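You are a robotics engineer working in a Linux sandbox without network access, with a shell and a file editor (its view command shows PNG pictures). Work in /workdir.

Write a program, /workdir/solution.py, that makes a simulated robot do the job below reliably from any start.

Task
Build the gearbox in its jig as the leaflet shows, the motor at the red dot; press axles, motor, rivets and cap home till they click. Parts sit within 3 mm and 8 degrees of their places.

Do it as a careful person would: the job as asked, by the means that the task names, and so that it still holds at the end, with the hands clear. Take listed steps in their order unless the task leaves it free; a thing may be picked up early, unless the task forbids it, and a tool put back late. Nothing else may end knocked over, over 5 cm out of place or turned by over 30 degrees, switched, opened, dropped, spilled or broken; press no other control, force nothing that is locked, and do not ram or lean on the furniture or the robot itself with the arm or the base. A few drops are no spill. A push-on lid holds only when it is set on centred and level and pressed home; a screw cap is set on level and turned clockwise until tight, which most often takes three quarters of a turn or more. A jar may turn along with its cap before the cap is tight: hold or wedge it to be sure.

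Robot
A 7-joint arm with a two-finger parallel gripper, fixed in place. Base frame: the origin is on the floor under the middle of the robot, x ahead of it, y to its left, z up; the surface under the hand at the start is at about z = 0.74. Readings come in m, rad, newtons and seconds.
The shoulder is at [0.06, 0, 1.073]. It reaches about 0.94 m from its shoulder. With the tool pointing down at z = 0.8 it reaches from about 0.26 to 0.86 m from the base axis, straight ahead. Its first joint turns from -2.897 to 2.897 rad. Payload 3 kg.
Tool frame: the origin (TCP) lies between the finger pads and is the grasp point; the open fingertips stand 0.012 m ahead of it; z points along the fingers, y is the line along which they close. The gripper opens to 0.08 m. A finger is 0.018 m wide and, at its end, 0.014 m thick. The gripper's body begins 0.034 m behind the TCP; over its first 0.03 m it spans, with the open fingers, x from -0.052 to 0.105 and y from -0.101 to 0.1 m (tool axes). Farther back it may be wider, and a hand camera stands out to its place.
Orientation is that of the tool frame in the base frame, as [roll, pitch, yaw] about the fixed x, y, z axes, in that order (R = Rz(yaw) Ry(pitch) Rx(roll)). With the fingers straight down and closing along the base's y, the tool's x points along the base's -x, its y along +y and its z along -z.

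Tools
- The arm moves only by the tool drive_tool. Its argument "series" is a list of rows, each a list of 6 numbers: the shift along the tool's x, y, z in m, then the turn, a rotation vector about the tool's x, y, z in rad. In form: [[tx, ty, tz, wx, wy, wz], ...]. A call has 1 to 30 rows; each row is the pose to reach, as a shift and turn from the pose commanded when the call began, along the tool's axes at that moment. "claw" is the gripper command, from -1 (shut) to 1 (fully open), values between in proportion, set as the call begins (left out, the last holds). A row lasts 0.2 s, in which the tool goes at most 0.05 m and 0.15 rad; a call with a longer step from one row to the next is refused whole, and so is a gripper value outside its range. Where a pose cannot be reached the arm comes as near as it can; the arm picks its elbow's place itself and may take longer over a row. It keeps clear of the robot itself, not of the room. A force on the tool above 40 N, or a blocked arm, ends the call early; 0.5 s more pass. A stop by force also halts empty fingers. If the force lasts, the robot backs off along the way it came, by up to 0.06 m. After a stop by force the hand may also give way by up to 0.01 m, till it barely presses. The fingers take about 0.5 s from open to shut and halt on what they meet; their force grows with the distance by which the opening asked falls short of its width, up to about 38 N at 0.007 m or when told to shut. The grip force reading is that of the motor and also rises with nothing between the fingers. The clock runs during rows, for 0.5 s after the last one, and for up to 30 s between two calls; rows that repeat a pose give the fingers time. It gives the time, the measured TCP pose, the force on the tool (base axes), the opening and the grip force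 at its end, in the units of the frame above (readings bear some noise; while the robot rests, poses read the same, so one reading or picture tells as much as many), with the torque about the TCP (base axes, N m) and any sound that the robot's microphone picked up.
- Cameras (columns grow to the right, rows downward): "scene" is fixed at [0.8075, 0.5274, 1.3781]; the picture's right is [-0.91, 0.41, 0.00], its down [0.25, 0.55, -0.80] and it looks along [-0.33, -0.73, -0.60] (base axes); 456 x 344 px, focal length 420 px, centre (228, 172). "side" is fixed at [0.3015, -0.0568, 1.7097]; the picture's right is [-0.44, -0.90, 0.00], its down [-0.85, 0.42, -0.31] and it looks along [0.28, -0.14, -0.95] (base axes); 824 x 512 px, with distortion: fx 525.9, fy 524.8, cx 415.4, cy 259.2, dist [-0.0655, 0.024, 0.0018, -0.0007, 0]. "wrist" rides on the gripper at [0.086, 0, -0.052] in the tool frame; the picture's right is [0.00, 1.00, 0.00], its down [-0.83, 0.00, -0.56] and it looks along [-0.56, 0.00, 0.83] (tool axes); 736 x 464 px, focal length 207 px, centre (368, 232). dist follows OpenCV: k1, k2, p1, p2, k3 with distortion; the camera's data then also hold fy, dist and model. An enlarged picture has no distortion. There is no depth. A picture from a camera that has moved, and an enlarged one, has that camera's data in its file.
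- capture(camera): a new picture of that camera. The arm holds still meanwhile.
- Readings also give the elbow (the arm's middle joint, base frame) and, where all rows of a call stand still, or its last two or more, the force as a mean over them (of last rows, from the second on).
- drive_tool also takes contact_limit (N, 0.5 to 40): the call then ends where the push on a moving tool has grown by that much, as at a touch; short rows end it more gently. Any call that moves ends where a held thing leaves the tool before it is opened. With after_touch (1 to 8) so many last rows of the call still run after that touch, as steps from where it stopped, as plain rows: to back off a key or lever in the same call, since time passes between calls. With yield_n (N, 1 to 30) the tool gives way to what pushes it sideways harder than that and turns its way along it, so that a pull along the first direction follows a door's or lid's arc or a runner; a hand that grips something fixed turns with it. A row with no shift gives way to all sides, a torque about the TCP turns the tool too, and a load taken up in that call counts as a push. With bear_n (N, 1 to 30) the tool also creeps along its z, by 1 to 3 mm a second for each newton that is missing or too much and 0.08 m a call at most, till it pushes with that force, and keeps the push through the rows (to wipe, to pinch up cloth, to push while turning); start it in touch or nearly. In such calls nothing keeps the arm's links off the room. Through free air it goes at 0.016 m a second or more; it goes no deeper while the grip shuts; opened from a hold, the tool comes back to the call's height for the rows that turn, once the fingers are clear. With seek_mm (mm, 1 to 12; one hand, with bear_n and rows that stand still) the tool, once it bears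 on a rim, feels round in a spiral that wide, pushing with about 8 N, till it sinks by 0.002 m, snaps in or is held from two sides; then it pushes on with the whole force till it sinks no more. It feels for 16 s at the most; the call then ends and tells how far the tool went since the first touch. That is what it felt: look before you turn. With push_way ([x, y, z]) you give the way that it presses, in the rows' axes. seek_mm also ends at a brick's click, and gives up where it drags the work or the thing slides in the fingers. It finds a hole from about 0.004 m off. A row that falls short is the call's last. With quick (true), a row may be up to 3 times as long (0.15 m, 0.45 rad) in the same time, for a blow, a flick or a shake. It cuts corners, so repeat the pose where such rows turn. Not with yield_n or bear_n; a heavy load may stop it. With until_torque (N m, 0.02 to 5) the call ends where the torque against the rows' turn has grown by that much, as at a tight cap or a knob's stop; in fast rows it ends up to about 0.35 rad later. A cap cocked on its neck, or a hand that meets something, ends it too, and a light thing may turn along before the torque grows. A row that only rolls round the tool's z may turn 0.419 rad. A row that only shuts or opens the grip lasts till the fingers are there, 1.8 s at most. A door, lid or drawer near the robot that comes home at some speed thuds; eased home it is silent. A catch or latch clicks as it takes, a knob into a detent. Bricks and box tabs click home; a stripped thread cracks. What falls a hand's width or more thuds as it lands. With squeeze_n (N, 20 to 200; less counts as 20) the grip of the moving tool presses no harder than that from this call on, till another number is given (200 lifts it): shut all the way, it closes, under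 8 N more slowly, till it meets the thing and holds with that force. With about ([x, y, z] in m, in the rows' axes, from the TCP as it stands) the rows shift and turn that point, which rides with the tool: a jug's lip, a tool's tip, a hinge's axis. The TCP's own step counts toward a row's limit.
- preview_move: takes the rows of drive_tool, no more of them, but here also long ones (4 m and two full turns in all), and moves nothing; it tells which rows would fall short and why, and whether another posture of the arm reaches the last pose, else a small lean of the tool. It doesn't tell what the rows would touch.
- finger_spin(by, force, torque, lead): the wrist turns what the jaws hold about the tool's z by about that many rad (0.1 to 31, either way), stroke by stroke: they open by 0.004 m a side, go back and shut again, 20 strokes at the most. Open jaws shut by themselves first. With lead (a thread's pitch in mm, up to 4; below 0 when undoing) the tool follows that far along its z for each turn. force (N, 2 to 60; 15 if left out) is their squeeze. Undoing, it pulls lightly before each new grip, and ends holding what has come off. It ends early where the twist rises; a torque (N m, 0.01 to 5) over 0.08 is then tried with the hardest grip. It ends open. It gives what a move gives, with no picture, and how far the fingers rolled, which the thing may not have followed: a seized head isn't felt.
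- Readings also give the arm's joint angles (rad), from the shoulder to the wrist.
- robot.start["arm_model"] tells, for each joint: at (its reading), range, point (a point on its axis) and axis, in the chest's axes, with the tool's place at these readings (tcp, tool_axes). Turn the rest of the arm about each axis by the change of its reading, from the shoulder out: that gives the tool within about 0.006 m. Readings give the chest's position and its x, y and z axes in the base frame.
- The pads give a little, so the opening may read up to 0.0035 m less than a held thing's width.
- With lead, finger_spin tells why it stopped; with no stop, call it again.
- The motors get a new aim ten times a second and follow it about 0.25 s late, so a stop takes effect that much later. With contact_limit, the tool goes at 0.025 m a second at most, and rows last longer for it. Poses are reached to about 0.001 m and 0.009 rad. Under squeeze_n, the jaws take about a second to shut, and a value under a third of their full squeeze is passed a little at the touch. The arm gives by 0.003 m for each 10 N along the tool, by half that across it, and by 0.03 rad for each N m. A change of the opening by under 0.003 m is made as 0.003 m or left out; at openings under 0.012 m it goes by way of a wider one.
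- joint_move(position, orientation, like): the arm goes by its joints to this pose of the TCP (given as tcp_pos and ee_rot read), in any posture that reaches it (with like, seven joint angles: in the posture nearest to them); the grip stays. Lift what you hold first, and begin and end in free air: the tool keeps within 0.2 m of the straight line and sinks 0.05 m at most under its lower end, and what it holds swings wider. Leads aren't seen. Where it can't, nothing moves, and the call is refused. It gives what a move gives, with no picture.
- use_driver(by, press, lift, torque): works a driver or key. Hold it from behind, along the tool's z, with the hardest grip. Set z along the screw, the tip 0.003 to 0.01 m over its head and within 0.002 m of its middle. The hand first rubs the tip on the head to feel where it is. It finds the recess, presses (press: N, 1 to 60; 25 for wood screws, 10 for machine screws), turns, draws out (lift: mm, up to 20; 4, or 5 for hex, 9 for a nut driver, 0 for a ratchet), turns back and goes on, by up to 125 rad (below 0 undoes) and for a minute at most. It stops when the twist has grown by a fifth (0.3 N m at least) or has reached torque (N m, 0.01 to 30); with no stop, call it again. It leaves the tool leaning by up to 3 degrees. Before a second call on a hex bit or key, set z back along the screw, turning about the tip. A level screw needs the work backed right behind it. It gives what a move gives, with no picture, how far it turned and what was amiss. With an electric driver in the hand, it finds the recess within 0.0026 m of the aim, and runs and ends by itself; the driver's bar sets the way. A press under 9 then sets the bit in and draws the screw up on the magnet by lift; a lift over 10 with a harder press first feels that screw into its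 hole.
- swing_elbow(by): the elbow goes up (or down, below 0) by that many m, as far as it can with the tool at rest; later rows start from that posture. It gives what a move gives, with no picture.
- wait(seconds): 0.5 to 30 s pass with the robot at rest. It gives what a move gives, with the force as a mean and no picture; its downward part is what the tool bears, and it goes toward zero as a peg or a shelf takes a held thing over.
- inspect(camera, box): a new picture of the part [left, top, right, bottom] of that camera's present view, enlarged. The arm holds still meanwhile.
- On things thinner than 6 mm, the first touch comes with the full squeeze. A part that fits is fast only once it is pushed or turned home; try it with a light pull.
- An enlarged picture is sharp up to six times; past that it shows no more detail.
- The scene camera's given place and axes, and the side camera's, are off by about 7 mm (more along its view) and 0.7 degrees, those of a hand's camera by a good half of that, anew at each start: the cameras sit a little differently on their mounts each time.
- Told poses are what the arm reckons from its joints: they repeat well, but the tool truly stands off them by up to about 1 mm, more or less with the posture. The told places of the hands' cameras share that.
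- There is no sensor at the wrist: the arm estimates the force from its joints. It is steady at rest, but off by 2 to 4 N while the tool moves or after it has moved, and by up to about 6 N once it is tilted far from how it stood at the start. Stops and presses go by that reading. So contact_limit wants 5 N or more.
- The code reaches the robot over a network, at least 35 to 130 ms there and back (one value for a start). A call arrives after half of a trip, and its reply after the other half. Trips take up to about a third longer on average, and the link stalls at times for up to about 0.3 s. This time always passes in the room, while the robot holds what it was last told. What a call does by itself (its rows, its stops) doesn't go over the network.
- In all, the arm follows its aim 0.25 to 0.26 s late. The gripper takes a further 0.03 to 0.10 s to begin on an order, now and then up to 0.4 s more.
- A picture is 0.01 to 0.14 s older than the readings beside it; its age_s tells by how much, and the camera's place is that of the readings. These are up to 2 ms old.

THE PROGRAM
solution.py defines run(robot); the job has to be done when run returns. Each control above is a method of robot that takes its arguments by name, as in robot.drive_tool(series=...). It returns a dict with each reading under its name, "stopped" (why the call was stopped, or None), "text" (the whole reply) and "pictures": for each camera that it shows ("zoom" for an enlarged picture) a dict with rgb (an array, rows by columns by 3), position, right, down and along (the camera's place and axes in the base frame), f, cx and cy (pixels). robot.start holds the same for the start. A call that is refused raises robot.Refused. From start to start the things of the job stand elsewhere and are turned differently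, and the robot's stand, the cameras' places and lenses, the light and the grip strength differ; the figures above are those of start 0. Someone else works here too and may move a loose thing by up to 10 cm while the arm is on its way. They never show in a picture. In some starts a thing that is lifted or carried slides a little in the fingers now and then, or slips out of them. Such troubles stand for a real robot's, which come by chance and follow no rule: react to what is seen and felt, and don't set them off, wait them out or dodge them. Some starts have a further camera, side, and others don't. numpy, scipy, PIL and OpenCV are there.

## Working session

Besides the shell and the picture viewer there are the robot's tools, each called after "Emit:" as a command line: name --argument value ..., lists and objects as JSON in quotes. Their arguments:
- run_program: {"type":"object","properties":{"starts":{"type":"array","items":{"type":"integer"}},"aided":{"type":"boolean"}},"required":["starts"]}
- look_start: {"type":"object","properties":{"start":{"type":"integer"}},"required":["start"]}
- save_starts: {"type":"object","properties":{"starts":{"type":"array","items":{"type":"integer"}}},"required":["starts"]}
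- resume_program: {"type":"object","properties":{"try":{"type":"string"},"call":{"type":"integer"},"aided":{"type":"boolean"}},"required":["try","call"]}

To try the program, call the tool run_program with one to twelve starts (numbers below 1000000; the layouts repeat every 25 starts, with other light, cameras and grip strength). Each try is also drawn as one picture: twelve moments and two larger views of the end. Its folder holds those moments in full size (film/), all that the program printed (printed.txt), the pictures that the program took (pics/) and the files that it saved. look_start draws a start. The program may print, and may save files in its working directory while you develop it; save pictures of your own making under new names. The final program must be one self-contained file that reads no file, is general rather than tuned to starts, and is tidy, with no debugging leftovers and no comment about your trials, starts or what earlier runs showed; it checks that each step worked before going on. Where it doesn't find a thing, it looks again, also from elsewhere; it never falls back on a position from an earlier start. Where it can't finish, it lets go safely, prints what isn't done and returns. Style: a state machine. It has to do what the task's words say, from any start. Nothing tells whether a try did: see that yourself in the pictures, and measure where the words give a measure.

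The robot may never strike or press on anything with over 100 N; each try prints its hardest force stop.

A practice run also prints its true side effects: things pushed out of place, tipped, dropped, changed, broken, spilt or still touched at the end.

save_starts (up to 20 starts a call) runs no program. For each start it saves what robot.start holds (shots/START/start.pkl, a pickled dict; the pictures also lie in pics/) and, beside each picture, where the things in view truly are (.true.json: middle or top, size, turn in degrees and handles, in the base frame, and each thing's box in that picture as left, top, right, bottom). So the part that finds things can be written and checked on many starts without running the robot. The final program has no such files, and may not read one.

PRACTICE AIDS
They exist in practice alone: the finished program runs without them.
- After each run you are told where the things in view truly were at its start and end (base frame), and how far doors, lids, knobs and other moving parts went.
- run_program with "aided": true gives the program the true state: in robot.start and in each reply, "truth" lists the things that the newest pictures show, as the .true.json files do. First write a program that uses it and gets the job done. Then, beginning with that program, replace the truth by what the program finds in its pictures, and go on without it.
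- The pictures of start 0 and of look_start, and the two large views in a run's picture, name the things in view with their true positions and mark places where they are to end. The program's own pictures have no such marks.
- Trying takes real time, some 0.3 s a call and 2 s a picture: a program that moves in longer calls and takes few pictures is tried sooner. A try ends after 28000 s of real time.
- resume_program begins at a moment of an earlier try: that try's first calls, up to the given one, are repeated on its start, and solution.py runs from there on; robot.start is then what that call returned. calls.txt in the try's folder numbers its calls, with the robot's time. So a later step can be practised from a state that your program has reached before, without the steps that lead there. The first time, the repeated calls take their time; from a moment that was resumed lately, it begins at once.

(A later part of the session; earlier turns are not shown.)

```bash
cd /workdir && ls && wc -l src/* && cat src/j_job.py
```

```text
build.py
dev
m.png
m1.png
m2.png
mont.py
pics
runs
shots
solution.py
src
start0
summ.py
   106 src/a_head.py
   147 src/b_shape.py
   176 src/c_models.py
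   227 src/d_view.py
   211 src/e_arm.py
   273 src/f_plan.py
   104 src/g_eyes.py
   321 src/h_find.py
   311 src/i_bench.py
   619 src/j_job.py
  2495 total


# ---------------------------------------------------------------- the job

class State(Enum):
    SURVEY = auto()
    SEARCH = auto()
    CHOOSE = auto()
    VERIFY = auto()
    LOCATE = auto()
    PLAN = auto()
    PICK = auto()
    RAKE = auto()
    CARRY = auto()
    ALIGN = auto()
    INSERT = auto()
    PRESS = auto()
    WITHDRAW = auto()
    RELEASE = auto()
    CHECK = auto()
    FINISH = auto()
    DONE = auto()


STATIONS = ((-280, -400), (-280, -250), (-280, -100), (-100, -100), (80, -100), (80, -250), (-100, -250),
            (80, -400), (-100, -400))
# Where a part that has met a rim is tried next, in mm toward the camera and across.
RETRIES = ((0, 0), (0, 0), (0.8, 0), (-0.8, 0), (0, 0.8), (0, -0.8), (1.6, 0), (-1.6, 0),
           (1, 1.2), (-1, -1.2), (1, -1.2), (-1, 1.2))
SURE = 0.5              # a part that scores less from afar may be something else
MOST_LOOKS = 24         # for one step of the leaflet
MOST_SEARCHES = 6


class Job:
    """The state machine. Each state is the method of its name and returns the state that follows."""

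    def __init__(self, robot):
        self.robot = robot
        self.arm = Arm(robot)
        self.eyes = Eyes(robot, self.arm)
        self.bench = None
        self.first_views = []   # of the whole field
        self.views = []         # the latest such
        self.doubted = []       # kinds and places at which a part was not found or could not be taken
        self.mislaid = {}       # for a kind of which a part was dropped or has gone: where it was last
        self.suspects = []      # the steps of the axles of which one was heard to pop out of its snap
        self.step = None
        self.part = None        # the part that is being worked on
        self.aside = False      # whether that part is only in the way
        self.raked = None       # the part that the plate is to draw out of a corner
        self.guided = False     # whether it stands in its guide, short of its seat
        self.move = None
        self.held = None        # the part's pose in the tool while it is held
        self.grip = 0.0         # the opening on it
        self.shift = np.zeros(3)    # of this try from where the goal was measured
        self.error = np.eye(4)  # what makes told poses true at the goal
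        self.begin_step(STEPS[0])

    def run(self):
        state = State.SURVEY
        while state is not State.DONE:
            state = self.enter(state)

    def enter(self, state):
        return getattr(self, state.name.lower())()

    def begin_step(self, step):
        self.step = step
        self.tries = Counter()
        self.looked_from = []
        self.arm.clicked = False

    # ------------------------------------------------------------ moving and looking

    def travel(self, T, gap=None, again=True):
        """Goes up, over and down to a pose by the shortest way that has room. Tells whether it arrived."""
        arm, bench = self.arm, self.bench
        if arm.contorted:
            self.straighten()
        relief = bench.overview(self.part if self.held is not None else None)
        load = [BODY, finger_points(0, max(arm.gap, gap or 0) / MM)]
        if self.held is not None:
            load.append(apply(self.held, self.part.kind.shape.corners))
        load = np.vstack(load)

        def routes():
            if self.held is not None:
                yield [*relief.skim(np.array(arm.path([T], 0.015)), load, bench.floor), T]
            elif min(arm.aim[2, 3], T[2, 3]) > bench.floor + 0.065:
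                yield [T]
            for hubs, height in itertools.product(((), (0,), (1,), (0, 1)), (0.09, 0.13, 0.2, 0.28)):
                ends = [moved(P, EZ * max(0.0, bench.floor + height - P[2, 3])) for P in (arm.aim, T)]
                middle = [pose(bench.free_spot() + EZ * height, ends[i][:3, :3]) for i in hubs]
                yield [ends[0], *middle, ends[1], T]

        best = (np.inf,)
        for route in routes():
            poses = np.array(arm.path(route, 0.015))
            tight, wide = relief.room(carried(poses, load))
            risk = 8 * (wide < 8 * MM).sum() + 200 * (tight < 0).sum() + 200 * (arm.joints.solve(poses)[1] < 0.03).sum()
            best = min(best, (risk + len(poses), route), key=first)
            if risk == 0:
                break
        stopped = arm.move(*best[1], speed=0.04 if self.held is None else 0.025, rest=2, gap=gap)
        if self.held is not None and self.lost():
            return False
        if stopped and again:
            self.straighten()
            return self.travel(T, gap, False)
        if stopped:
            bench.failed.append(T)
        return not stopped

    def straighten(self):
        """Takes the arm back to its usual posture, high above the middle of the field."""
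        arm, bench = self.arm, self.bench
        bearing = arm.joints.bearing(at(bench.board.pose, -100, -200))
        hub = (arm.joints.shoulder + 0.55 * direction(bearing)) * (1, 1, 0) + (bench.floor + 0.22) * EZ
        risen = nudged(arm.aim, np.r_[0, 0, max(bench.floor + 0.17 - arm.aim[2, 3], 0.03), arm.wrist_bend])
        arm.move(risen, speed=0.02)
        arm.move(pose(hub, arm.aim[:3, :3]))
        arm.unwind(pose(hub, tool_axes(bearing)))

    def rise(self, height):
        return self.arm.move(moved(self.arm.aim, EZ * height), speed=0.012, rest=1)

    def photo(self, points, margin):
        return self.bench.clutter.mark(self.eyes.look(points, margin))

    def scan(self, board, round_):
        """Pictures of the whole field; each round takes them from other places."""
        dx, dy, yaw = ((0, 0, 0), (-60, 50, 25), (-30, -30, -25))[round_ % 3]
        R = tool_axes(heading(board) + (90 + yaw) * DEG)
        views = []
        for i, (x, y) in enumerate(STATIONS):
            place = at(board, x + dx, y + dy, 200) - R[:, 0] * 0.087
            excess = distance(place[:2], self.arm.joints.shoulder[:2]) - 0.76
            T = pose(place - max(excess, 0.0) * direction(self.arm.joints.bearing(place)), R)
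            if self.bench:
                self.travel(T if yaw else self.first_views[i].tool)
            else:
                self.arm.move(T, rest=2)
            views.append(self.eyes.look_down())
        return views

    def take_stock(self, views, levels):
        """Finds the loose parts and the clutter in pictures of the whole field. What is new in them counts most."""
        bench, board = self.bench, self.bench.board.pose
        self.views = views
        bench.loose = [part for part in bench.loose if part.score > SURE]
        missing = bench.missing()
        for kind in filter(missing.get, (CASE, PLATE)):
            met, T = spot_slab(kind, views, board, bench.things())
            if met > 0.35:
                bench.loose.append(Thing(kind, T))
        if len(bench.fixtures) < 3:
            bench.fixtures += [Thing(REST, flat_pose(*part.pose[:2, 3], bench.floor, heading(part.pose)))
                               for part in bench.loose if part.kind is PLATE]
        stale = [view is not old and distance(view.eye, old.eye) < 25 * MM and view.unchanged(old, bench.floor + 8 * MM)
                 for view, old in zip(views, self.first_views)]
        for least, kinds in ((80, (OUTPUT, GEAR, ROLLER)), (36, (CAP, *SLEEVES, MOTOR)), (26, (RIVET, AXLE))):
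            bench.clutter = Clutter(views, board, bench.things(), least)
            for kind in filter(missing.get, kinds):
                for view, same in zip(views, stale):
                    bench.clutter.mark(view).weight *= 1 - 0.75 * same * (kind in self.mislaid)
                doubted = [place for other, place in self.doubted if other is kind]
                parts = find_parts(kind, missing[kind], views, board, bench.things(), levels, doubted, self.mislaid.get(kind))
                parts = [part for part in parts if bench.carries(part, 10 * MM)]
                bench.loose += parts[:missing[kind]]
                bench.spares[kind] = parts[missing[kind]:][:3]
        bench.clutter = Clutter(views, board, bench.things(), 16)

    def measure(self):
        """Looks at the part from two sides and corrects its pose. Tells whether it is there."""
        bench, part = self.bench, self.part
        views = []
        for T in sorted(bench.look_poses(part, self.eyes, self.looked_from), key=lambda T: distance(T, self.arm.aim)):
            self.travel(T)
            views.append(self.photo(part.middle, 1.3 * part.kind.radius + 0.01))
        if not views:
            return False
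        if bench.built and bench.on_jig(part):
            error, _ = bench.register(views, bench.jig)
            for view in views:
                view.pose = error @ view.pose
        if part.kind.length:
            solids = [thing.solid for thing in bench.things(part)]
            T, _ = fit_pose(views, part.kind, part.pose, (5, 5, 3, 1, 1, 4), (4, 2.5, 1.5), solids)
            T, score = fit_pose(views, part.kind, T, (2, 2, 2, 3, 3, 2), (1.5, 1, 0.6, 0.4, 0.25), solids)
        else:
            score, T = identify(part.kind, part.middle, views, bench.things(part), bench.floor, part.pose)
        found = Thing(part.kind, T, score)
        if score < self.least_score(found) or not bench.carries(found, 4 * MM, part):
            self.looked_from += [view.eye for view in views]
            return False
        part.pose, part.score = moved(T, EZ * max(bench.floor - np.vstack(found.blocks)[:, 2].min(), 0.0)), 1.0
        return True

    def least_score(self, found):
        """How well the part must match to be believed: less where it is known to be, more where edges mimic it."""
        if found.kind is AXLE and self.bench.clutter.near(found.middle):
            return 0.7
        if self.part.score == 1 and distance(found.middle, self.part.middle) < 4 * MM:
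            return 0.33
        return {MOTOR: 0.42, AXLE: 0.57}.get(found.kind, 0.5) - 0.03 * max(self.tries["search"] - 3, 0)

    def give_up_place(self):
        """Forgets where the part was thought to be. Tells whether the latest search has another place for it."""
        bench, part = self.bench, self.part
        self.doubted.append((part.kind, part.middle))
        bench.loose.remove(part)
        if not bench.spares.get(part.kind):
            return False
        bench.loose.append(bench.spares[part.kind].pop(0))
        bench.clutter = Clutter(self.views, bench.board.pose, bench.things(), 16)
        return True

    def close_up(self, fixture, points):
        """A close picture of some points on the jig or the board; also measures the error of told poses there."""
        views = [self.photo(np.vstack(fixture.blocks), 3 * MM), self.photo(points, 8 * MM)]
        self.error, _ = self.bench.register(views, fixture)
        return views[1]

    def find_in_hand(self, view):
        """Measures how the part sits between the fingers; it may have slid down in them, or swung about them."""
        kind, T, axes = self.part.kind, view.tool @ self.held, frame_along(-EZ, view.tool[:3, 0])
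        found = fit_pose([view], kind, T, (0.4, 0.3, 1.5, 0.5, 1, 0.5), (1.2, 0.8, 0.5, 0.35, 0.25, 0.15), axes=axes)
        pads, loose = pose(at(view.tool, z=6)), (0.6, 0.3, 1.5, 0.7, 4, 0.7)
        swings = (0, 8, -8, 16, -16, 24, -24, 32, -32) if found[1] < 0.7 else (0,)
        starts = [moved(pads @ pose(R=rot(axes[:, 1] * swing * DEG)) @ inv(pads) @ T, -EZ * depth * MM)
                  for swing in swings for depth in (0, 2.5, 5, 8)]
        plain = replace(kind, toothed=None, pitch=0)
        rough = sorted((fit_pose([view], plain, start, loose, (1.2, 0.8, 0.5), axes=axes) for start in starts), key=second)
        slid = max((fit_pose([view], kind, start, loose, (0.6, 0.35, 0.25, 0.15), axes=axes) for start, _ in rough[-3:]), key=second)
        T, met = slid if slid[1] > found[1] + 0.08 else found
        if met > 0.3:
            self.held = inv(view.tool) @ T

    def in_hand(self):
        """The present hold, as the only way to take the part."""
        self.part.pose = self.arm.aim @ self.held
        return [[Grasp(0.0, self.arm.aim, self.part.pose, self.move.width)]]

    def lower(self, tool, enough):
        """Lowers the tool to a pose, or to so far above it, easing the part past a rim. Tells whether it got there."""
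        arm = self.arm
        for _ in range(4):
            arm.creep(tool, 7, 1.2 * MM)
            short = arm.pose[2, 3] - tool[2, 3]
            if short < enough:
                return True
            if self.lost() or arm.press(9, min(short, 2.5 * MM)) < min(short - 0.7 * MM, 1.5 * MM):
                break
        return False

    def set_down(self):
        """Lowers what is held onto a free spot till it touches, and lets go."""
        arm = self.arm
        spot = pose(self.bench.free_spot(self.part), tool_axes(yaw_and_lean(arm.aim)[0]))
        self.travel(moved(spot, 0.07 * EZ))
        arm.creep(moved(arm.aim, EZ * (spot[2, 3] + 13 * MM - arm.aim[2, 3])), 7, 1.5 * MM)
        self.part.pose = arm.pose @ self.held
        arm.grip(self.grip + OPENING * MM)
        self.held = None
        self.rise(50 * MM)

    def offset_from_seat(self):
        """The part's distance from its seat sideways and upward (mm), and its turn from it (degrees)."""
        kind, seat = self.part.kind, self.bench.seat(self.step)
        shift = (self.part.middle - at(seat, z=kind.height / 2)) / MM
        turn = min(angle_between(T[:3, 2], self.part.pose[:3, 2]) if kind.round else
                   np.linalg.norm(rotvec(inv(T) @ self.part.pose)) for T in alike_poses(kind, seat, 1))
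        return math.hypot(*shift[:2]), shift[2], turn / DEG

    def judge(self):
        """Decides from the part's measured pose what it needs next."""
        self.guided = False
        if self.aside or self.part.kind is not self.step.kind:
            return State.PLAN
        across, above, turn = self.offset_from_seat()
        if across > 2.5 or turn > 10 or above > self.step.entry - 0.5:
            return State.PLAN
        if above < -4 and self.part.kind in SLEEVES:
            self.bench.undo(next(step for step in STEPS if step.kind is GEAR and step.seat[0] == self.step.seat[0]))
            return State.CHOOSE
        fast = self.arm.clicked or not self.step.clicks or self.tries["press"] >= 2
        if fast and above < (2.0 if self.arm.clicked else 1.3) and turn < 5:
            self.part.pose = self.bench.seat(self.step)
            self.bench.loose.remove(self.part)
            self.bench.built[self.step] = self.part
            if self.suspects[:1] == [self.step]:
                self.suspects = [] if self.arm.clicked else self.suspects[1:]
< truncated lines 320-347 >
... arm.aim[:3, :3]), gap=gap, rest=3)
            fingers.append(eyes.look_at_fingers())
        eyes.fit_place(fingers)
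        for view in views:
            eyes.correct(view)
        _, rough = spot_board(views, rough, (-260, 260), (-200, 200), 3, 2)
        board = Thing(BOARD, fit_pose(views, BOARD, rough, (5, 5, 3, 0.01, 0.01, 2), (4, 2.5, 1.5))[0])
        met = eyes.fit_turn(views, [board], (2, 1.2, 0.8, 0.5))
        eyes.balance(views, board)
        jig_met, T = spot_slab(JIG, views, board.pose, [board])
        if min(met, jig_met) < 0.45:
            self.tries["survey"] += 1
            return State.SURVEY if self.tries["survey"] < 3 else State.FINISH
        jig = Thing(JIG, T)
        eyes.fit_place(fingers)
        eyes.fit_turn(views, [board, jig], (1, 0.6, 0.4, 0.3))
        self.bench = Bench(arm.joints, board, jig)
        self.bench.loose = [Thing(AXLE, board.pose @ pose(np.r_[place, HOLDERS[AXLE][1]] * MM)) for place in AXLE_CUPS]
        self.first_views = views
        self.take_stock(views, (5, 11, 17, 25))
        return State.CHOOSE

    def search(self):
        """Looks over the whole field again."""
        self.tries["search"] += 1
        if self.tries["search"] > MOST_SEARCHES:
            return State.FINISH
        self.take_stock(self.scan(self.bench.board.pose, self.tries["search"] - 1), (2, 7, 12, 18, 25, 33, 41, 50))
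        return State.CHOOSE

    def choose(self):
        """Takes the next part of the leaflet in turn, after whatever else lies on the jig.

        Before the case and before the plate it makes sure of every part, so that none is an unknown obstacle.
        Before the plate it also fetches what lies in a corner, as the plate may be needed to rake that out.
        """
        bench = self.bench
        if self.suspects and self.suspects[0] in bench.built:
            bench.undo(self.suspects[0])
        step = next((step for step in STEPS if step not in bench.built), None)
        if step is None:
            return State.FINISH
        if step is not self.step:
            self.begin_step(step)
        stocktaking = step.kind in (CASE, PLATE)
        unsure = [part for part in bench.loose if part.score < SURE and stocktaking]
        in_the_way = [part for part in bench.loose if part.kind is not step.kind and bench.on_jig(part)
                      and not (bench.built and self.tries[part] >= 2)]
        parts = [part for part in bench.loose if part.kind is step.kind]
        if step.kind is PLATE:
            in_the_way += [part for part in bench.loose if part.kind is not PLATE and self.tries[part] < 3 and bench.cornered(part)]
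        self.aside, self.raked = bool(in_the_way), None
        if unsure:
            self.part = min(unsure, key=lambda part: distance(part.middle, self.arm.aim[:3, 3]))
            return State.VERIFY
        if stocktaking and bench.missing() and self.tries["search"] < 2:
            return State.SEARCH
        if in_the_way:
            self.part = min(in_the_way, key=lambda part: self.tries[part] - part.middle[2])
        elif parts:
            self.part = min(parts, key=lambda part: self.tries[part] + distance(part.middle, bench.seat(step)[:3, 3]))
        return State.LOCATE if in_the_way or parts else State.SEARCH

    def verify(self):
        """Looks closely at what may or may not be a part."""
        if not self.measure():
            self.give_up_place()
        return State.CHOOSE

    def locate(self):
        """Measures the part's pose before it is taken."""
        self.tries["look"] += 1
        if self.tries["look"] > MOST_LOOKS:
            return State.FINISH
        if self.tries[self.part] < 4 and self.measure():
            return self.judge()
        if self.part.score > SURE:
            self.mislaid[self.part.kind] = self.part.middle
        return State.CHOOSE if self.give_up_place() else State.SEARCH

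    def plan(self):
        """Chooses a grasp and where to bring the part with it."""
        bench = self.bench
        self.part = part = self.raked or self.part
        self.move = self.guided and bench.plan_push(part, self.step) or \
            bench.plan(part, None if self.aside else self.step, self.tries)
        self.raked = part if self.move and self.move.goal.name == "rake" else None
        if self.raked:
            self.tries[part] += 0.5
            self.part, self.aside = bench.loose_plate(), True
        if self.move:
            return State.PICK
        self.tries[part] += 1
        near = [other for other in bench.loose if other is not part and self.tries[other] < self.tries[part]
                and distance(other.middle, part.middle) < other.kind.radius + part.kind.radius + 0.03]
        if not near:
            return State.CHOOSE
        self.part, self.aside = min(near, key=lambda other: distance(other.middle, part.middle)), True
        return State.LOCATE

    def pick(self):
        """Checks the part's place from just above it, goes down gently and takes it."""
        arm, part, move = self.arm, self.part, self.move
        kind = part.kind
        clear = max(25 * MM, apply(move.part, kind.shape.corners)[:, 2].max() + 25 * MM - move.tool[2, 3])
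        if not self.travel(moved(move.tool, EZ * clear), (move.width + OPENING) * MM):
            self.tries[part] += 1
            return State.LOCATE
        view = self.photo(apply(move.part, kind.shape.corners), 5 * MM)
        T, met = fit_pose([view], kind, move.part, (1.2, 1.2, 0.4, 0.3, 0.3, 1), (2, 1.2, 0.8, 0.5, 0.35, 0.25),
                          [thing.solid for thing in self.bench.things(part)])
        if met < 0.3 or distance(T[:3, 3], move.part[:3, 3]) > 5.5 * MM:
            self.tries[part] += 1
            return State.LOCATE
        tool = T @ inv(move.part) @ move.tool
        arm.move(moved(tool, EZ * (clear - 10 * MM)), speed=0.01)
        if arm.creep(tool, step=2 * MM) and arm.pose[2, 3] - tool[2, 3] > 1.5 * MM:
            self.rise(clear)
            self.tries[part] += 1
            self.bench.failed.append(tool)
            return State.LOCATE
        if lies_thin(kind, T):
            arm.press(6, 2.5 * MM)
        arm.clicked = arm.popped = False
        by_its_point = kind is RIVET and abs(tool[:3, 1] @ T[:3, 2]) > 0.8
        arm.grip(0.0 if move.rough else max(move.width - (2 if by_its_point else 9), 0) * MM)
        self.bench.spares.clear()
        self.held = moved(inv(tool) @ T, (inv(arm.pose) @ tool)[:3, 3] * (1, 0, 1))
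        self.grip = arm.gap
        if self.lost() or not move.rough and abs(arm.gap / MM - move.width + 0.7) > 2.5:
            self.tries[part] += 1
            self.held = None
            arm.grip((move.width + OPENING) * MM)
            self.rise(clear)
            return State.LOCATE
        self.tries[move.goal.name] += 1
        self.tries["insert"] = 0
        self.error = np.eye(4)
        if move.goal.name == "home":
            move.spot = moved(arm.aim @ self.held, EZ * (move.spot[2, 3] - T[2, 3]))
            return State.INSERT
        self.rise(35 * MM)
        return State.CARRY

    def rake(self):
        """Draws a part out of its corner with the plate, which then goes back to where it lay."""
        arm, move = self.arm, self.move
        arm.creep(moved(arm.aim, (move.end - move.spot)[:3, 3]), 10, 3 * MM)
        way = unit((move.end - move.spot)[:3, 3])
        gone = (self.error @ arm.pose @ self.held - move.spot)[:3, 3] @ way
        self.raked.pose = moved(self.raked.pose, way * max(gone - 20 * MM, 0.0))
        arm.creep(moved(arm.aim, (EZ - way) * 8 * MM), 10, 3 * MM)
        self.rise(40 * MM)
        home = moved(move.part, 0.5 * MM * EZ)
        self.move = replace(move, goal=Goal("aside", home, 0.0, home[None], np.zeros(1)), spot=home, end=None)
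        self.error = np.eye(4)
        return State.CARRY

    def above_goal(self, height):
        """The tool's pose with the part so far above where it begins to be guided."""
        goal, spot = self.move.goal, self.move.spot
        top = max(goal.seat[2, 3] + goal.entry - spot[2, 3], 0.0) if goal.entry else 0.0
        return inv(self.error) @ moved(spot, EZ * (top + height)) @ inv(self.held)

    def dropped(self):
        """Forgets a part that has slipped; if it has caught between the fingers again, it is put down first."""
        arm, part = self.arm, self.part
        part.pose = arm.pose @ self.held
        if arm.gap > arm.asked + 0.6 * MM:
            self.set_down()
        else:
            self.rise(30 * MM)
        self.held = None
        self.mislaid[part.kind] = part.middle
        self.bench.loose.remove(part)
        return State.SEARCH

    def carry(self):
        """Brings the part above its goal."""
        raking = self.move.goal.name == "rake"
        arrived = not self.lost() and self.travel(self.above_goal((35 if raking else 10) * MM))
        if self.lost():
            return self.dropped()
        if not arrived:
            return State.WITHDRAW
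        return State.ALIGN if self.move.goal.entry or raking else State.INSERT

    def align(self):
        """Measures the part in the hand and the goal under it, and brings the one over the other."""
        arm, bench, part, goal = self.arm, self.bench, self.part, self.move.goal
        before = self.held
        part.pose = arm.pose @ before
        points = np.vstack([*part.blocks, moved(goal.seat, EZ * goal.entry)[:3, 3]])
        self.find_in_hand(self.close_up(bench.jig if goal.name == "seat" else bench.board, points))
        if np.linalg.norm(rotvec(self.held @ inv(before))) > 4 * DEG:
            self.tries["insert"] += 1
            move = self.tries["insert"] < len(RETRIES) and bench.plan_onward(part, self.in_hand(), goal)
            self.move = move or self.move
            return State.CARRY if move else State.WITHDRAW
        toward, across = RETRIES[self.tries["insert"]]
        self.shift = frame_along(-EZ, arm.aim[:3, 0]) @ (toward, across, 0) * MM
        arm.move(moved(self.above_goal(3 * MM), self.shift), speed=0.004, rest=1)
        return State.INSERT

    def insert(self):
        """Lowers the part gently into its goal."""
        arm, move, goal = self.arm, self.move, self.move.goal
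        tool = inv(self.error) @ move.spot @ inv(self.held)
        lift = move.spot[2, 3] - goal.seat[2, 3]
        clicks = goal.name in ("seat", "home") and self.step.clicks
        if not goal.entry:
            arm.creep(tool, 7, 1.2 * MM)
            return State.RAKE if goal.name == "rake" else State.RELEASE
        tool = moved(tool, self.shift * (goal.name != "home"))
        arrived = self.lower(tool, max(goal.entry - lift - 3 * MM if clicks else 0.0, 1.2 * MM))
        if self.lost():
            return self.dropped()
        if goal.name == "home" or arrived:
            upright = tilt_of(tool @ UPSIDE_DOWN) < 15 * DEG and lift < 0.5 * MM
            return State.PRESS if clicks and (upright or goal.name == "home") else State.RELEASE
        self.tries["insert"] += 1
        arm.move(moved(arm.aim, EZ * max(self.above_goal(4 * MM)[2, 3] - arm.aim[2, 3], 3 * MM)), speed=0.004, rest=2)
        return State.ALIGN if self.tries["insert"] < len(RETRIES) else State.WITHDRAW

    def press(self):
        """Presses the held part home till it clicks; gently, an axle that is down already, or the fingers slide on it."""
        self.tries["press"] += 1
        short = self.arm.pose[2, 3] - (inv(self.error) @ self.move.spot @ inv(self.held))[2, 3]
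        if self.part.kind is AXLE and self.move.goal.name == "home" and short < 0.7 * MM:
            self.arm.press(18, 1.2 * MM)
        else:
            self.arm.press(32, short + 3 * MM)
        return State.RELEASE

    def withdraw(self):
        """Takes a part that will not go in to a free spot, to begin with it anew."""
        self.tries["withdraw"] += 1
        self.rise(20 * MM)
        ways = self.in_hand()
        self.move = self.bench.plan_onward(self.part, ways, self.bench.aside_goal(self.part))
        self.error = np.eye(4)
        return State.CARRY if self.move and self.tries["withdraw"] < MOST_LOOKS else State.FINISH

    def release(self):
        """Opens a little, or more where something is wedged between the fingers, and backs off upward."""
        arm, bench, part, goal = self.arm, self.bench, self.part, self.move.goal
        part.pose = self.error @ arm.pose @ self.held
        arm.grip(self.move.width * MM + (OPENING - 2) * MM)
        if arm.gap > arm.asked + 1.5 * MM:
            arm.grip(arm.gap + 4 * MM)
        self.held = None
        self.rise(max(25 * MM, np.vstack(part.blocks)[:, 2].max() + 25 * MM - arm.aim[2, 3]))
        if self.raked:
            self.part, self.raked, self.aside = self.raked, None, self.raked.kind is not self.step.kind
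            return State.LOCATE
        if goal.name not in ("seat", "home"):
            if goal.entry:
                part.pose = moved(part.pose, goal.seat[:3, 3] - self.move.spot[:3, 3])
            return State.CHOOSE if self.aside else State.LOCATE
        return State.CHECK

    def check(self):
        """Looks whether the part sits where the leaflet shows it, and heeds a snap that was heard to come undone."""
        bench, part, step = self.bench, self.part, self.step
        kind, seat = part.kind, bench.seat(step)
        above = np.clip(self.offset_from_seat()[1], 0, step.entry) * MM
        view = self.close_up(bench.jig, np.vstack([apply(seat, kind.shape.corners), part.middle]))
        view.pose = self.error @ view.pose
        solids = [thing.solid for thing in bench.things(part)]
        spread = (0.6, 0.6, 1, 0.5, 0.5, 0.5) if kind.length else (0.2, 0.2, 1.5, 1, 1, 1)
        T, met = max((fit_pose([view], kind, moved(seat, EZ * lift), spread, (1, 0.6, 0.4, 0.25), solids)
                      for lift in np.arange(0, above + 1.5 * MM, 2.5 * MM)), key=second)
        if met > 0.4:
            part.pose = T
        following = self.judge() if met > 0.6 else State.LOCATE
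        if self.arm.popped and (step.clicks or not self.arm.clicked):
            axles = [other for other in bench.built if other.kind is AXLE and other is not step]
            if kind is PLATE:
                for axle in axles:
                    bench.undo(axle)
            else:
                self.suspects = sorted(axles, key=lambda axle: abs(axle.seat[0] - step.seat[0]))[:3]
            following = State.CHOOSE
        self.arm.popped = False
        return following

    def finish(self):
        """Takes the hand clear and tells what is not done."""
        left = [step.kind.name for step in STEPS if not self.bench or step not in self.bench.built]
        if self.held is not None:
            self.set_down()
        if self.bench:
            self.travel(pose(self.bench.free_spot() + 0.22 * EZ, tool_axes(yaw_and_lean(self.arm.aim)[0])))
        print("Not built in: " + ", ".join(left) if left else "The gearbox is built.")
        return State.DONE


def run(robot):
    Job(robot).run()
```

```bash
cd /workdir && cat src/f_plan.py
```

```text
# ---------------------------------------------------------------- room for the hand

def skin(sections, spacing):
    """Points over a body whose sections across z are rectangles (z, x0, x1, y0, y1); the first one is its face."""
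    sections = np.array(sections, float)
    points = []
    for i, (a, b) in enumerate(zip(sections, sections[1:])):
        for t in np.linspace(0, 1, math.ceil(abs(b[0] - a[0]) / (1.5 * spacing)) + 1)[min(i, 1):]:
            z, x0, x1, y0, y1 = a + t * (b - a)
            xs, ys = (np.linspace(lo, hi, math.ceil(abs(hi - lo) / spacing) + 1) for lo, hi in ((x0, x1), (y0, y1)))
            points += [(x, y, z) for x in xs for y in ys
                       if z == sections[0, 0] or x in (xs[0], xs[-1]) or y in (ys[0], ys[-1])]
    return np.array(points) * MM


def finger_points(shut, opened):
    """The space that both fingers sweep between two openings (mm)."""
    inner, outer = shut / 2, opened / 2
    one = np.vstack([skin([(12, -9, 9, inner, outer + 14), (-2, -9, 9, inner, outer + 18)], 3.5),
                     skin([(-8, -10, 10, inner, outer + 21), (-20, -10.5, 10.5, inner, outer + 26)], 6)])
    return np.vstack([one, one * (1, -1, 1)])


BODY = np.vstack([
    skin([(-36, -20, 20, -98, 98), (-50, -22, 22, -102, 102)], 11),
    skin([(-70, -26, 26, -104, 104), (-126, -33, 33, -104, 104)], 26),
    skin([(-45, -52, -20, -19, 19), (-85, -52, -20, -19, 19)], 11),
    skin([(-49, 86, 93, -14, 14), (-59, 72, 105, -14, 14), (-72, 70, 111, -14, 14), (-90, 50, 100, -14, 14)], 11),
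    *(circle(14) * 58 * MM - EZ * depth * MM for depth in range(120, 300, 35))])
SIGHT = np.linspace((25, 0, -8), (80, 0, -48), 10) * MM     # from the camera to the fingers
WRIST_BALL = 75 * MM * np.vstack([circle(8), circle(6) * 0.7 - 0.7 * EZ, -EZ])


class Relief:
    """The height of everything round a place, widened by each of some margins."""

    def __init__(self, heights, origin, cell, margins):
        self.origin, self.cell = origin, cell
        self.maps = [cv2.dilate(heights, disc(margin * MM / cell)) for margin in margins]

    def room(self, points):
        """For each margin, by how much the rows of points stay above everything."""
        cells = ((points[..., :2] - self.origin) / self.cell + 0.5).astype(np.int32).clip(0, len(self.maps[0]) - 1)
        index = cells[..., 1] * len(self.maps[0]) + cells[..., 0]
        return [(points[..., 2] - heights.ravel()[index]).min(-1) for heights in self.maps]

    def skim(self, tools, load, floor):
        """A row of poses, raised or lowered to pass just over everything: a part that slips must not fall far."""
        points = carried(tools, load)
        room = np.minimum(self.room(points)[-1] - 11 * MM, points[..., 2].min(1) - floor - 25 * MM)
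        room[[0, -1]] = np.minimum(room[[0, -1]], 0)
        apart = np.abs(np.subtract.outer(*[np.arange(len(tools))] * 2))
        heights = (tools[:, 2, 3] - room - np.maximum(apart - 1, 0) * 10 * MM).max(1)
        return [moved(T, EZ * (height - T[2, 3])) for T, height in zip(tools, heights)]


def carried(tools, points):
    return points.astype(np.float32) @ tools[:, :3, :3].transpose(0, 2, 1).astype(np.float32) + \
        tools[:, None, :3, 3].astype(np.float32)


class Site:
    """Rates poses of the tool near one place: how well the arm reaches them and how much room the hand has."""

    def __init__(self, joints, near, far, failed):
        self.joints, self.near, self.far, self.failed = joints, near, far, failed

    def reach(self, tools):
        keys = np.round(np.hstack([tools[:, :3, 3] / (8 * MM), tools[:, :3, 1:3].reshape(-1, 6) * 40]))
        _, chosen, back = np.unique(keys, axis=0, return_index=True, return_inverse=True)
        q, room, points = self.joints.solve(tools[chosen])
        balls = np.concatenate([(points[:, 5] + t * (points[:, 3] - points[:, 5]))[:, None] + WRIST_BALL
                                for t in (0.0, 0.25, 0.5)], 1)
        cost = (np.maximum(0.35 - room, 0) / 0.25) ** 2 + (np.maximum(np.abs(q[:, 4]) - 1.7, 0) / 0.5) ** 2
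        return np.where((room > 0.06) & (self.far.room(balls)[0] > 0), cost, np.inf)[back.ravel()]

    def body(self, tools):
        tight, wide = self.far.room(carried(tools, BODY))
        cost = 0.4 * (wide < 2.4 * MM) + 0.4 * np.maximum(1 - tight / (8 * MM), 0)
        cost += 1.5 * (self.far.room(carried(tools, SIGHT))[0] < 0)
        return np.where(tight > 2.4 * MM, cost, np.inf)

    def fingers(self, tools, points):
        rooms = np.array(self.near.room(carried(tools, points))) < 0.6 * MM
        return np.where(rooms[0], np.inf, 0.8 * rooms[1] + 0.3 * rooms[2])

    def aloft(self, tools, points):
        return np.where(self.far.room(carried(tools, points))[1] > 10 * MM, 0.0, np.inf)

    def rate(self, tools, points, aloft=False):
        shape = tools.shape[:-2]
        tools = tools.reshape(-1, 4, 4)
        tilt = np.arccos(np.clip(-tools[:, 2, 2], -1, 1))
        bearing = self.joints.bearing(tools[:, :3, 3])
        turned = 1 + tools[:, 0, 0] * np.cos(bearing) + tools[:, 1, 0] * np.sin(bearing)
        cost = np.where(tilt < 60 * DEG, 0.6 * (tilt / (30 * DEG)) ** 2 + 0.12 * turned, np.inf)
        for T in self.failed:
            near = np.linalg.norm(tools[:, :3, 3] - T[:3, 3], axis=1) < 0.045
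            cost += 2.5 * near * ((tools[:, :3, :3] * T[:3, :3]).sum((1, 2)) > 1 + 2 * math.cos(20 * DEG))
        for test in (self.reach, self.body, lambda rows: (self.aloft if aloft else self.fingers)(rows, points)):
            left = np.isfinite(cost)
            if left.any():
                cost[left] += test(tools[left])
        return cost.reshape(shape)


# ---------------------------------------------------------------- grasps

OPENING = 6.0           # by how many mm the fingers stand wider than a part
LEANS = np.array([0, 4, 8, 12, 16, 20, 25, 30, 34, 38, 42, 45, 48, 50, 52]) * DEG
PAD_CORNERS = np.array([(x, 0, z) for x in (-9, 9) for z in (12, -6)]) * MM


@dataclass
class Grasp:
    cost: float
    tool: np.ndarray        # where the tool takes the part
    part: np.ndarray        # the part's pose at that moment
    width: float
    rough: bool = False         # good only to move the part to a free spot
    goal: object = None
    spot: np.ndarray = None     # the part's pose when it is let go, or set down to rake
    end: np.ndarray = None      # its pose when it has raked


def tilt_of(T):
    return angle_between(T[:3, 2], EZ)


def spins(centre, count):
    """Turns about the upright line through a point."""
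    return np.array([pose(centre) @ flat_pose(0, 0, 0, a) @ pose(-centre) for a in np.arange(count) * 2 * math.pi / count])


def settled(kind, T, within=5):
    """A part's pose, stood plumb where it is so within some degrees; a round one with its y level."""
    middle, axis = at(T, z=kind.height / 2), T[:3, 2]
    if abs(axis[2]) > math.cos(within * DEG) and not kind.length:
        axis = EZ * np.sign(axis[2])
    return pose(middle - axis * kind.height / 2 * MM, frame_along(axis, -EZ if kind.round else T[:3, 0]))


def lies_thin(kind, T):
    """Whether the fingers have to touch the ground to get hold of a part."""
    return kind is AXLE and abs(T[2, 2]) < 0.2


def closings(kind, T):
    """The ways to close on a part: direction, width, the points that the pads may meet, their weight, a cost."""
    zs = np.arange(kind.band[0] + 0.25, kind.band[1], 0.5)
    line = np.outer(zs, EZ) * MM
    share = 0.5 / min(9.0, kind.band[1] - kind.band[0])
    plumb = abs(T[2, 2]) > math.cos(5 * DEG)
    if kind.length:
        strip = np.vstack([line + EX * x * MM for x in np.arange(-kind.length / 2, kind.length / 2, 2)])
        ways = [(T[:3, 1], kind.width, strip, share / 8, 0.0)]
    elif kind is MOTOR and plumb:
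        ways = [(T[:3, :3] @ direction(a * DEG), 20, line, share, c) for a, c in ((90, 0.0), (65, 0.4), (115, 0.4))]
        ways.append((T[:3, 0], 14.5, line, share, 0.2))
    elif kind is MOTOR:
        across = unit(np.cross(EZ, T[:3, 2]))
        ways = [(across, 20, line, share, 0.0) if abs(across @ T[:3, 1]) > 0.75 else (T[:3, 0], 14.5, line, share, 0.3)]
    elif lies_thin(kind, T):
        ways = [(T[:3, 1], kind.width, line - 1.2 * MM * EX, 4 * share, 0.0)]
    else:
        ways = [(T[:3, 1], kind.width, line, share, 0.0)]
    if abs(T[2, 2]) < 0.35 and not kind.length and not kind.shelf and kind is not AXLE:
        face = np.vstack([circle(12) * r * MM for r in (0.6, 1.4)]) + EZ * kind.height / 2 * MM
        ways.append((T[:3, 2], kind.height, face, 1 / 24, 1.5))
    if kind.round and plumb:
        return ways
    return [(side * way[0], *way[1:]) for way in ways for side in SIDES]


def holds(kind, T, closing, patch, weight, least=0.25):
    """Poses of the tool that close along one direction on a part, and the cost of each for its grip."""
    patch = apply(T, patch)
    middle = patch.mean(0)
    base = frame_along(np.cross(np.cross(closing, -EZ), closing), np.cross(closing, -EZ))
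    ahead, down = base[:, 0], base[:, 2]
    lowest = (apply(T, kind.shape.corners) @ down).max()
    if kind.shelf and T[2, 2] > 0.99:
        lowest = at(T, z=kind.shelf) @ down
    span = np.abs((patch - middle) @ ahead).max() / MM
    shifts = np.arange(-60, 61, 10.0) if kind.length else np.arange(-24, 24.1, 1.5)
    shifts = shifts[np.abs(shifts) < span + (0 if kind.length else 7)]
    rises = np.r_[-4, -2, 0.8, 1.6, 2.6, 4, 5.5, 7, 8.5, np.arange(10, 28, 2)]
    tools = []
    for lean in np.r_[-LEANS[:0:-1], LEANS]:
        R = base @ rot(EY * lean)
        corners = PAD_CORNERS @ R.T
        centre = R @ np.array([-5.5 * np.sin(2 * lean), 0, 7]) * MM
        for shift, rise in itertools.product(shifts, rises):
            depth = lowest - rise * MM - (corners @ down).max() - middle @ down
            tools.append(pose(middle + ahead * (shift * MM - centre @ ahead) + down * depth, R))
    tools = np.array(tools)
    seen = np.einsum("hpi,hij->hpj", patch - tools[:, None, :3, 3], tools[:, :3, :3]) / MM
    inside = np.minimum(np.minimum(9 - np.abs(seen[..., 0]), 12 - seen[..., 2]), seen[..., 2] + 6)
    cover = np.clip(inside / 2, 0, 1) * weight
    share = cover.sum(1)
    contact = (cover[..., None] * seen).sum(1) / np.maximum(share, 1e-9)[:, None]
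    cost = 3 * (1 - np.minimum(share, 1)) ** 2 + 0.3 * (contact[:, 0] / 6) ** 2 + 0.2 * ((contact[:, 2] - 6) / 6) ** 2
    body = np.einsum("hpi,hij->hpj", apply(T, kind.shape.corners) - tools[:, None, :3, 3], tools[:, :3, :3]) / MM
    good = (share > least) & (body[..., 2].min(1) > -31)
    if kind.length:
        cost += (((tools[:, :3, 3] - middle) @ ahead) / (40 * MM)) ** 2
    if kind.shelf:
        good &= ((carried(tools, PAD_CORNERS) - T[:3, 3]) @ T[:3, 2]).min(1) > (kind.shelf + 0.6) * MM
    return tools[good], cost[good]


def ways_to_take(kind, T, site):
    """For each way of closing, the holds that have room, cheapest first."""
    kind = WHEEL if kind is GEAR and T[2, 2] < -0.7 else kind
    T = settled(kind, T)
    turns = spins(T[:3, 3], 24 if kind.round and abs(T[2, 2]) > 0.9999 else 1)
    for closing, width, patch, weight, extra in closings(kind, T):
        tools, cost = holds(kind, T, closing, patch, weight)
        if len(tools):
            rated = site.rate(turns @ tools[:, None], finger_points(width, width + OPENING))
            cost = cost + extra + rated.min(1) + (closing[2] / 0.2) ** 2
            best = rated.argmin(1)
            order = [i for i in np.argsort(cost) if np.isfinite(cost[i])]
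            yield [Grasp(cost[i], turns[best[i]] @ tools[i], turns[best[i]] @ T, width) for i in order]


def rough_ways(kind, T, site, slant):
    """Holds that leave the part's pose in the hand in doubt: the case by a post, a small part askew.

    The line along which the fingers close rises by slant (degrees), which gets the hand into a corner.
    """
    if kind is CASE and not slant:
        for place in POSTS:
            for grasps in ways_to_take(POST, T @ pose(np.r_[place, 0] * MM), site):
                yield [Grasp(g.cost, g.tool, T, g.width, True) for g in grasps]
    elif not kind.length and (slant or tilt_of(T) > 5 * DEG):
        corners = apply(T, kind.shape.corners)
        corners = corners[kind.shape.corners[:, 2] > kind.shelf * MM] if kind.shelf and tilt_of(T) < 5 * DEG else corners
        for angle in np.arange(0, 360, 15) * DEG:
            closing = unit(direction(angle) + EZ * math.tan(slant * DEG))
            across = corners @ closing
            centre = at(T, z=kind.height / 2)
            centre[2] = max(centre[2], corners[:, 2].max() - 5 * MM) if slant else centre[2]
            centre += closing * ((across.max() + across.min()) / 2 - centre @ closing)
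            patch = apply(inv(T), centre + np.array(list(itertools.product((-1, 1), repeat=3))) * MM)
            tools, cost = holds(kind, T, closing, patch, 1 / 8, 0.8)
            width = np.ptp(across) / MM
            if len(tools):
                cost = cost + site.rate(tools, finger_points(width, width + OPENING))
                yield [Grasp(cost[i], tools[i], T, width, True) for i in np.argsort(cost) if np.isfinite(cost[i])]


def cheapest_move(ways, goal, site, best=None):
    """The grasp, and the pose among a goal's, that together cost least, or else the best so far."""
    for grasps in ways:
        for start in range(0, len(grasps), 40):
            batch = grasps[start:start + 40]
            if best and batch[0].cost + goal.costs.min() >= best.cost:
                break
            width = batch[0].width
            in_part = np.array([inv(g.part) @ g.tool for g in batch])
            fingers = finger_points(width, width + OPENING - 2)
            cost = site.rate(goal.poses @ in_part[:, None], fingers) + goal.costs
            if goal.ends is not None:
                cost += site.rate(goal.ends @ in_part[:, None], fingers)
            cost += np.array([g.cost for g in batch])[:, None]
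            i, j = np.unravel_index(cost.argmin(), cost.shape)
            if cost[i, j] < (best.cost if best else np.inf):
                end = None if goal.ends is None else goal.ends[j]
                best = replace(batch[i], cost=cost[i, j], goal=goal, spot=goal.poses[j], end=end)
    return best
```

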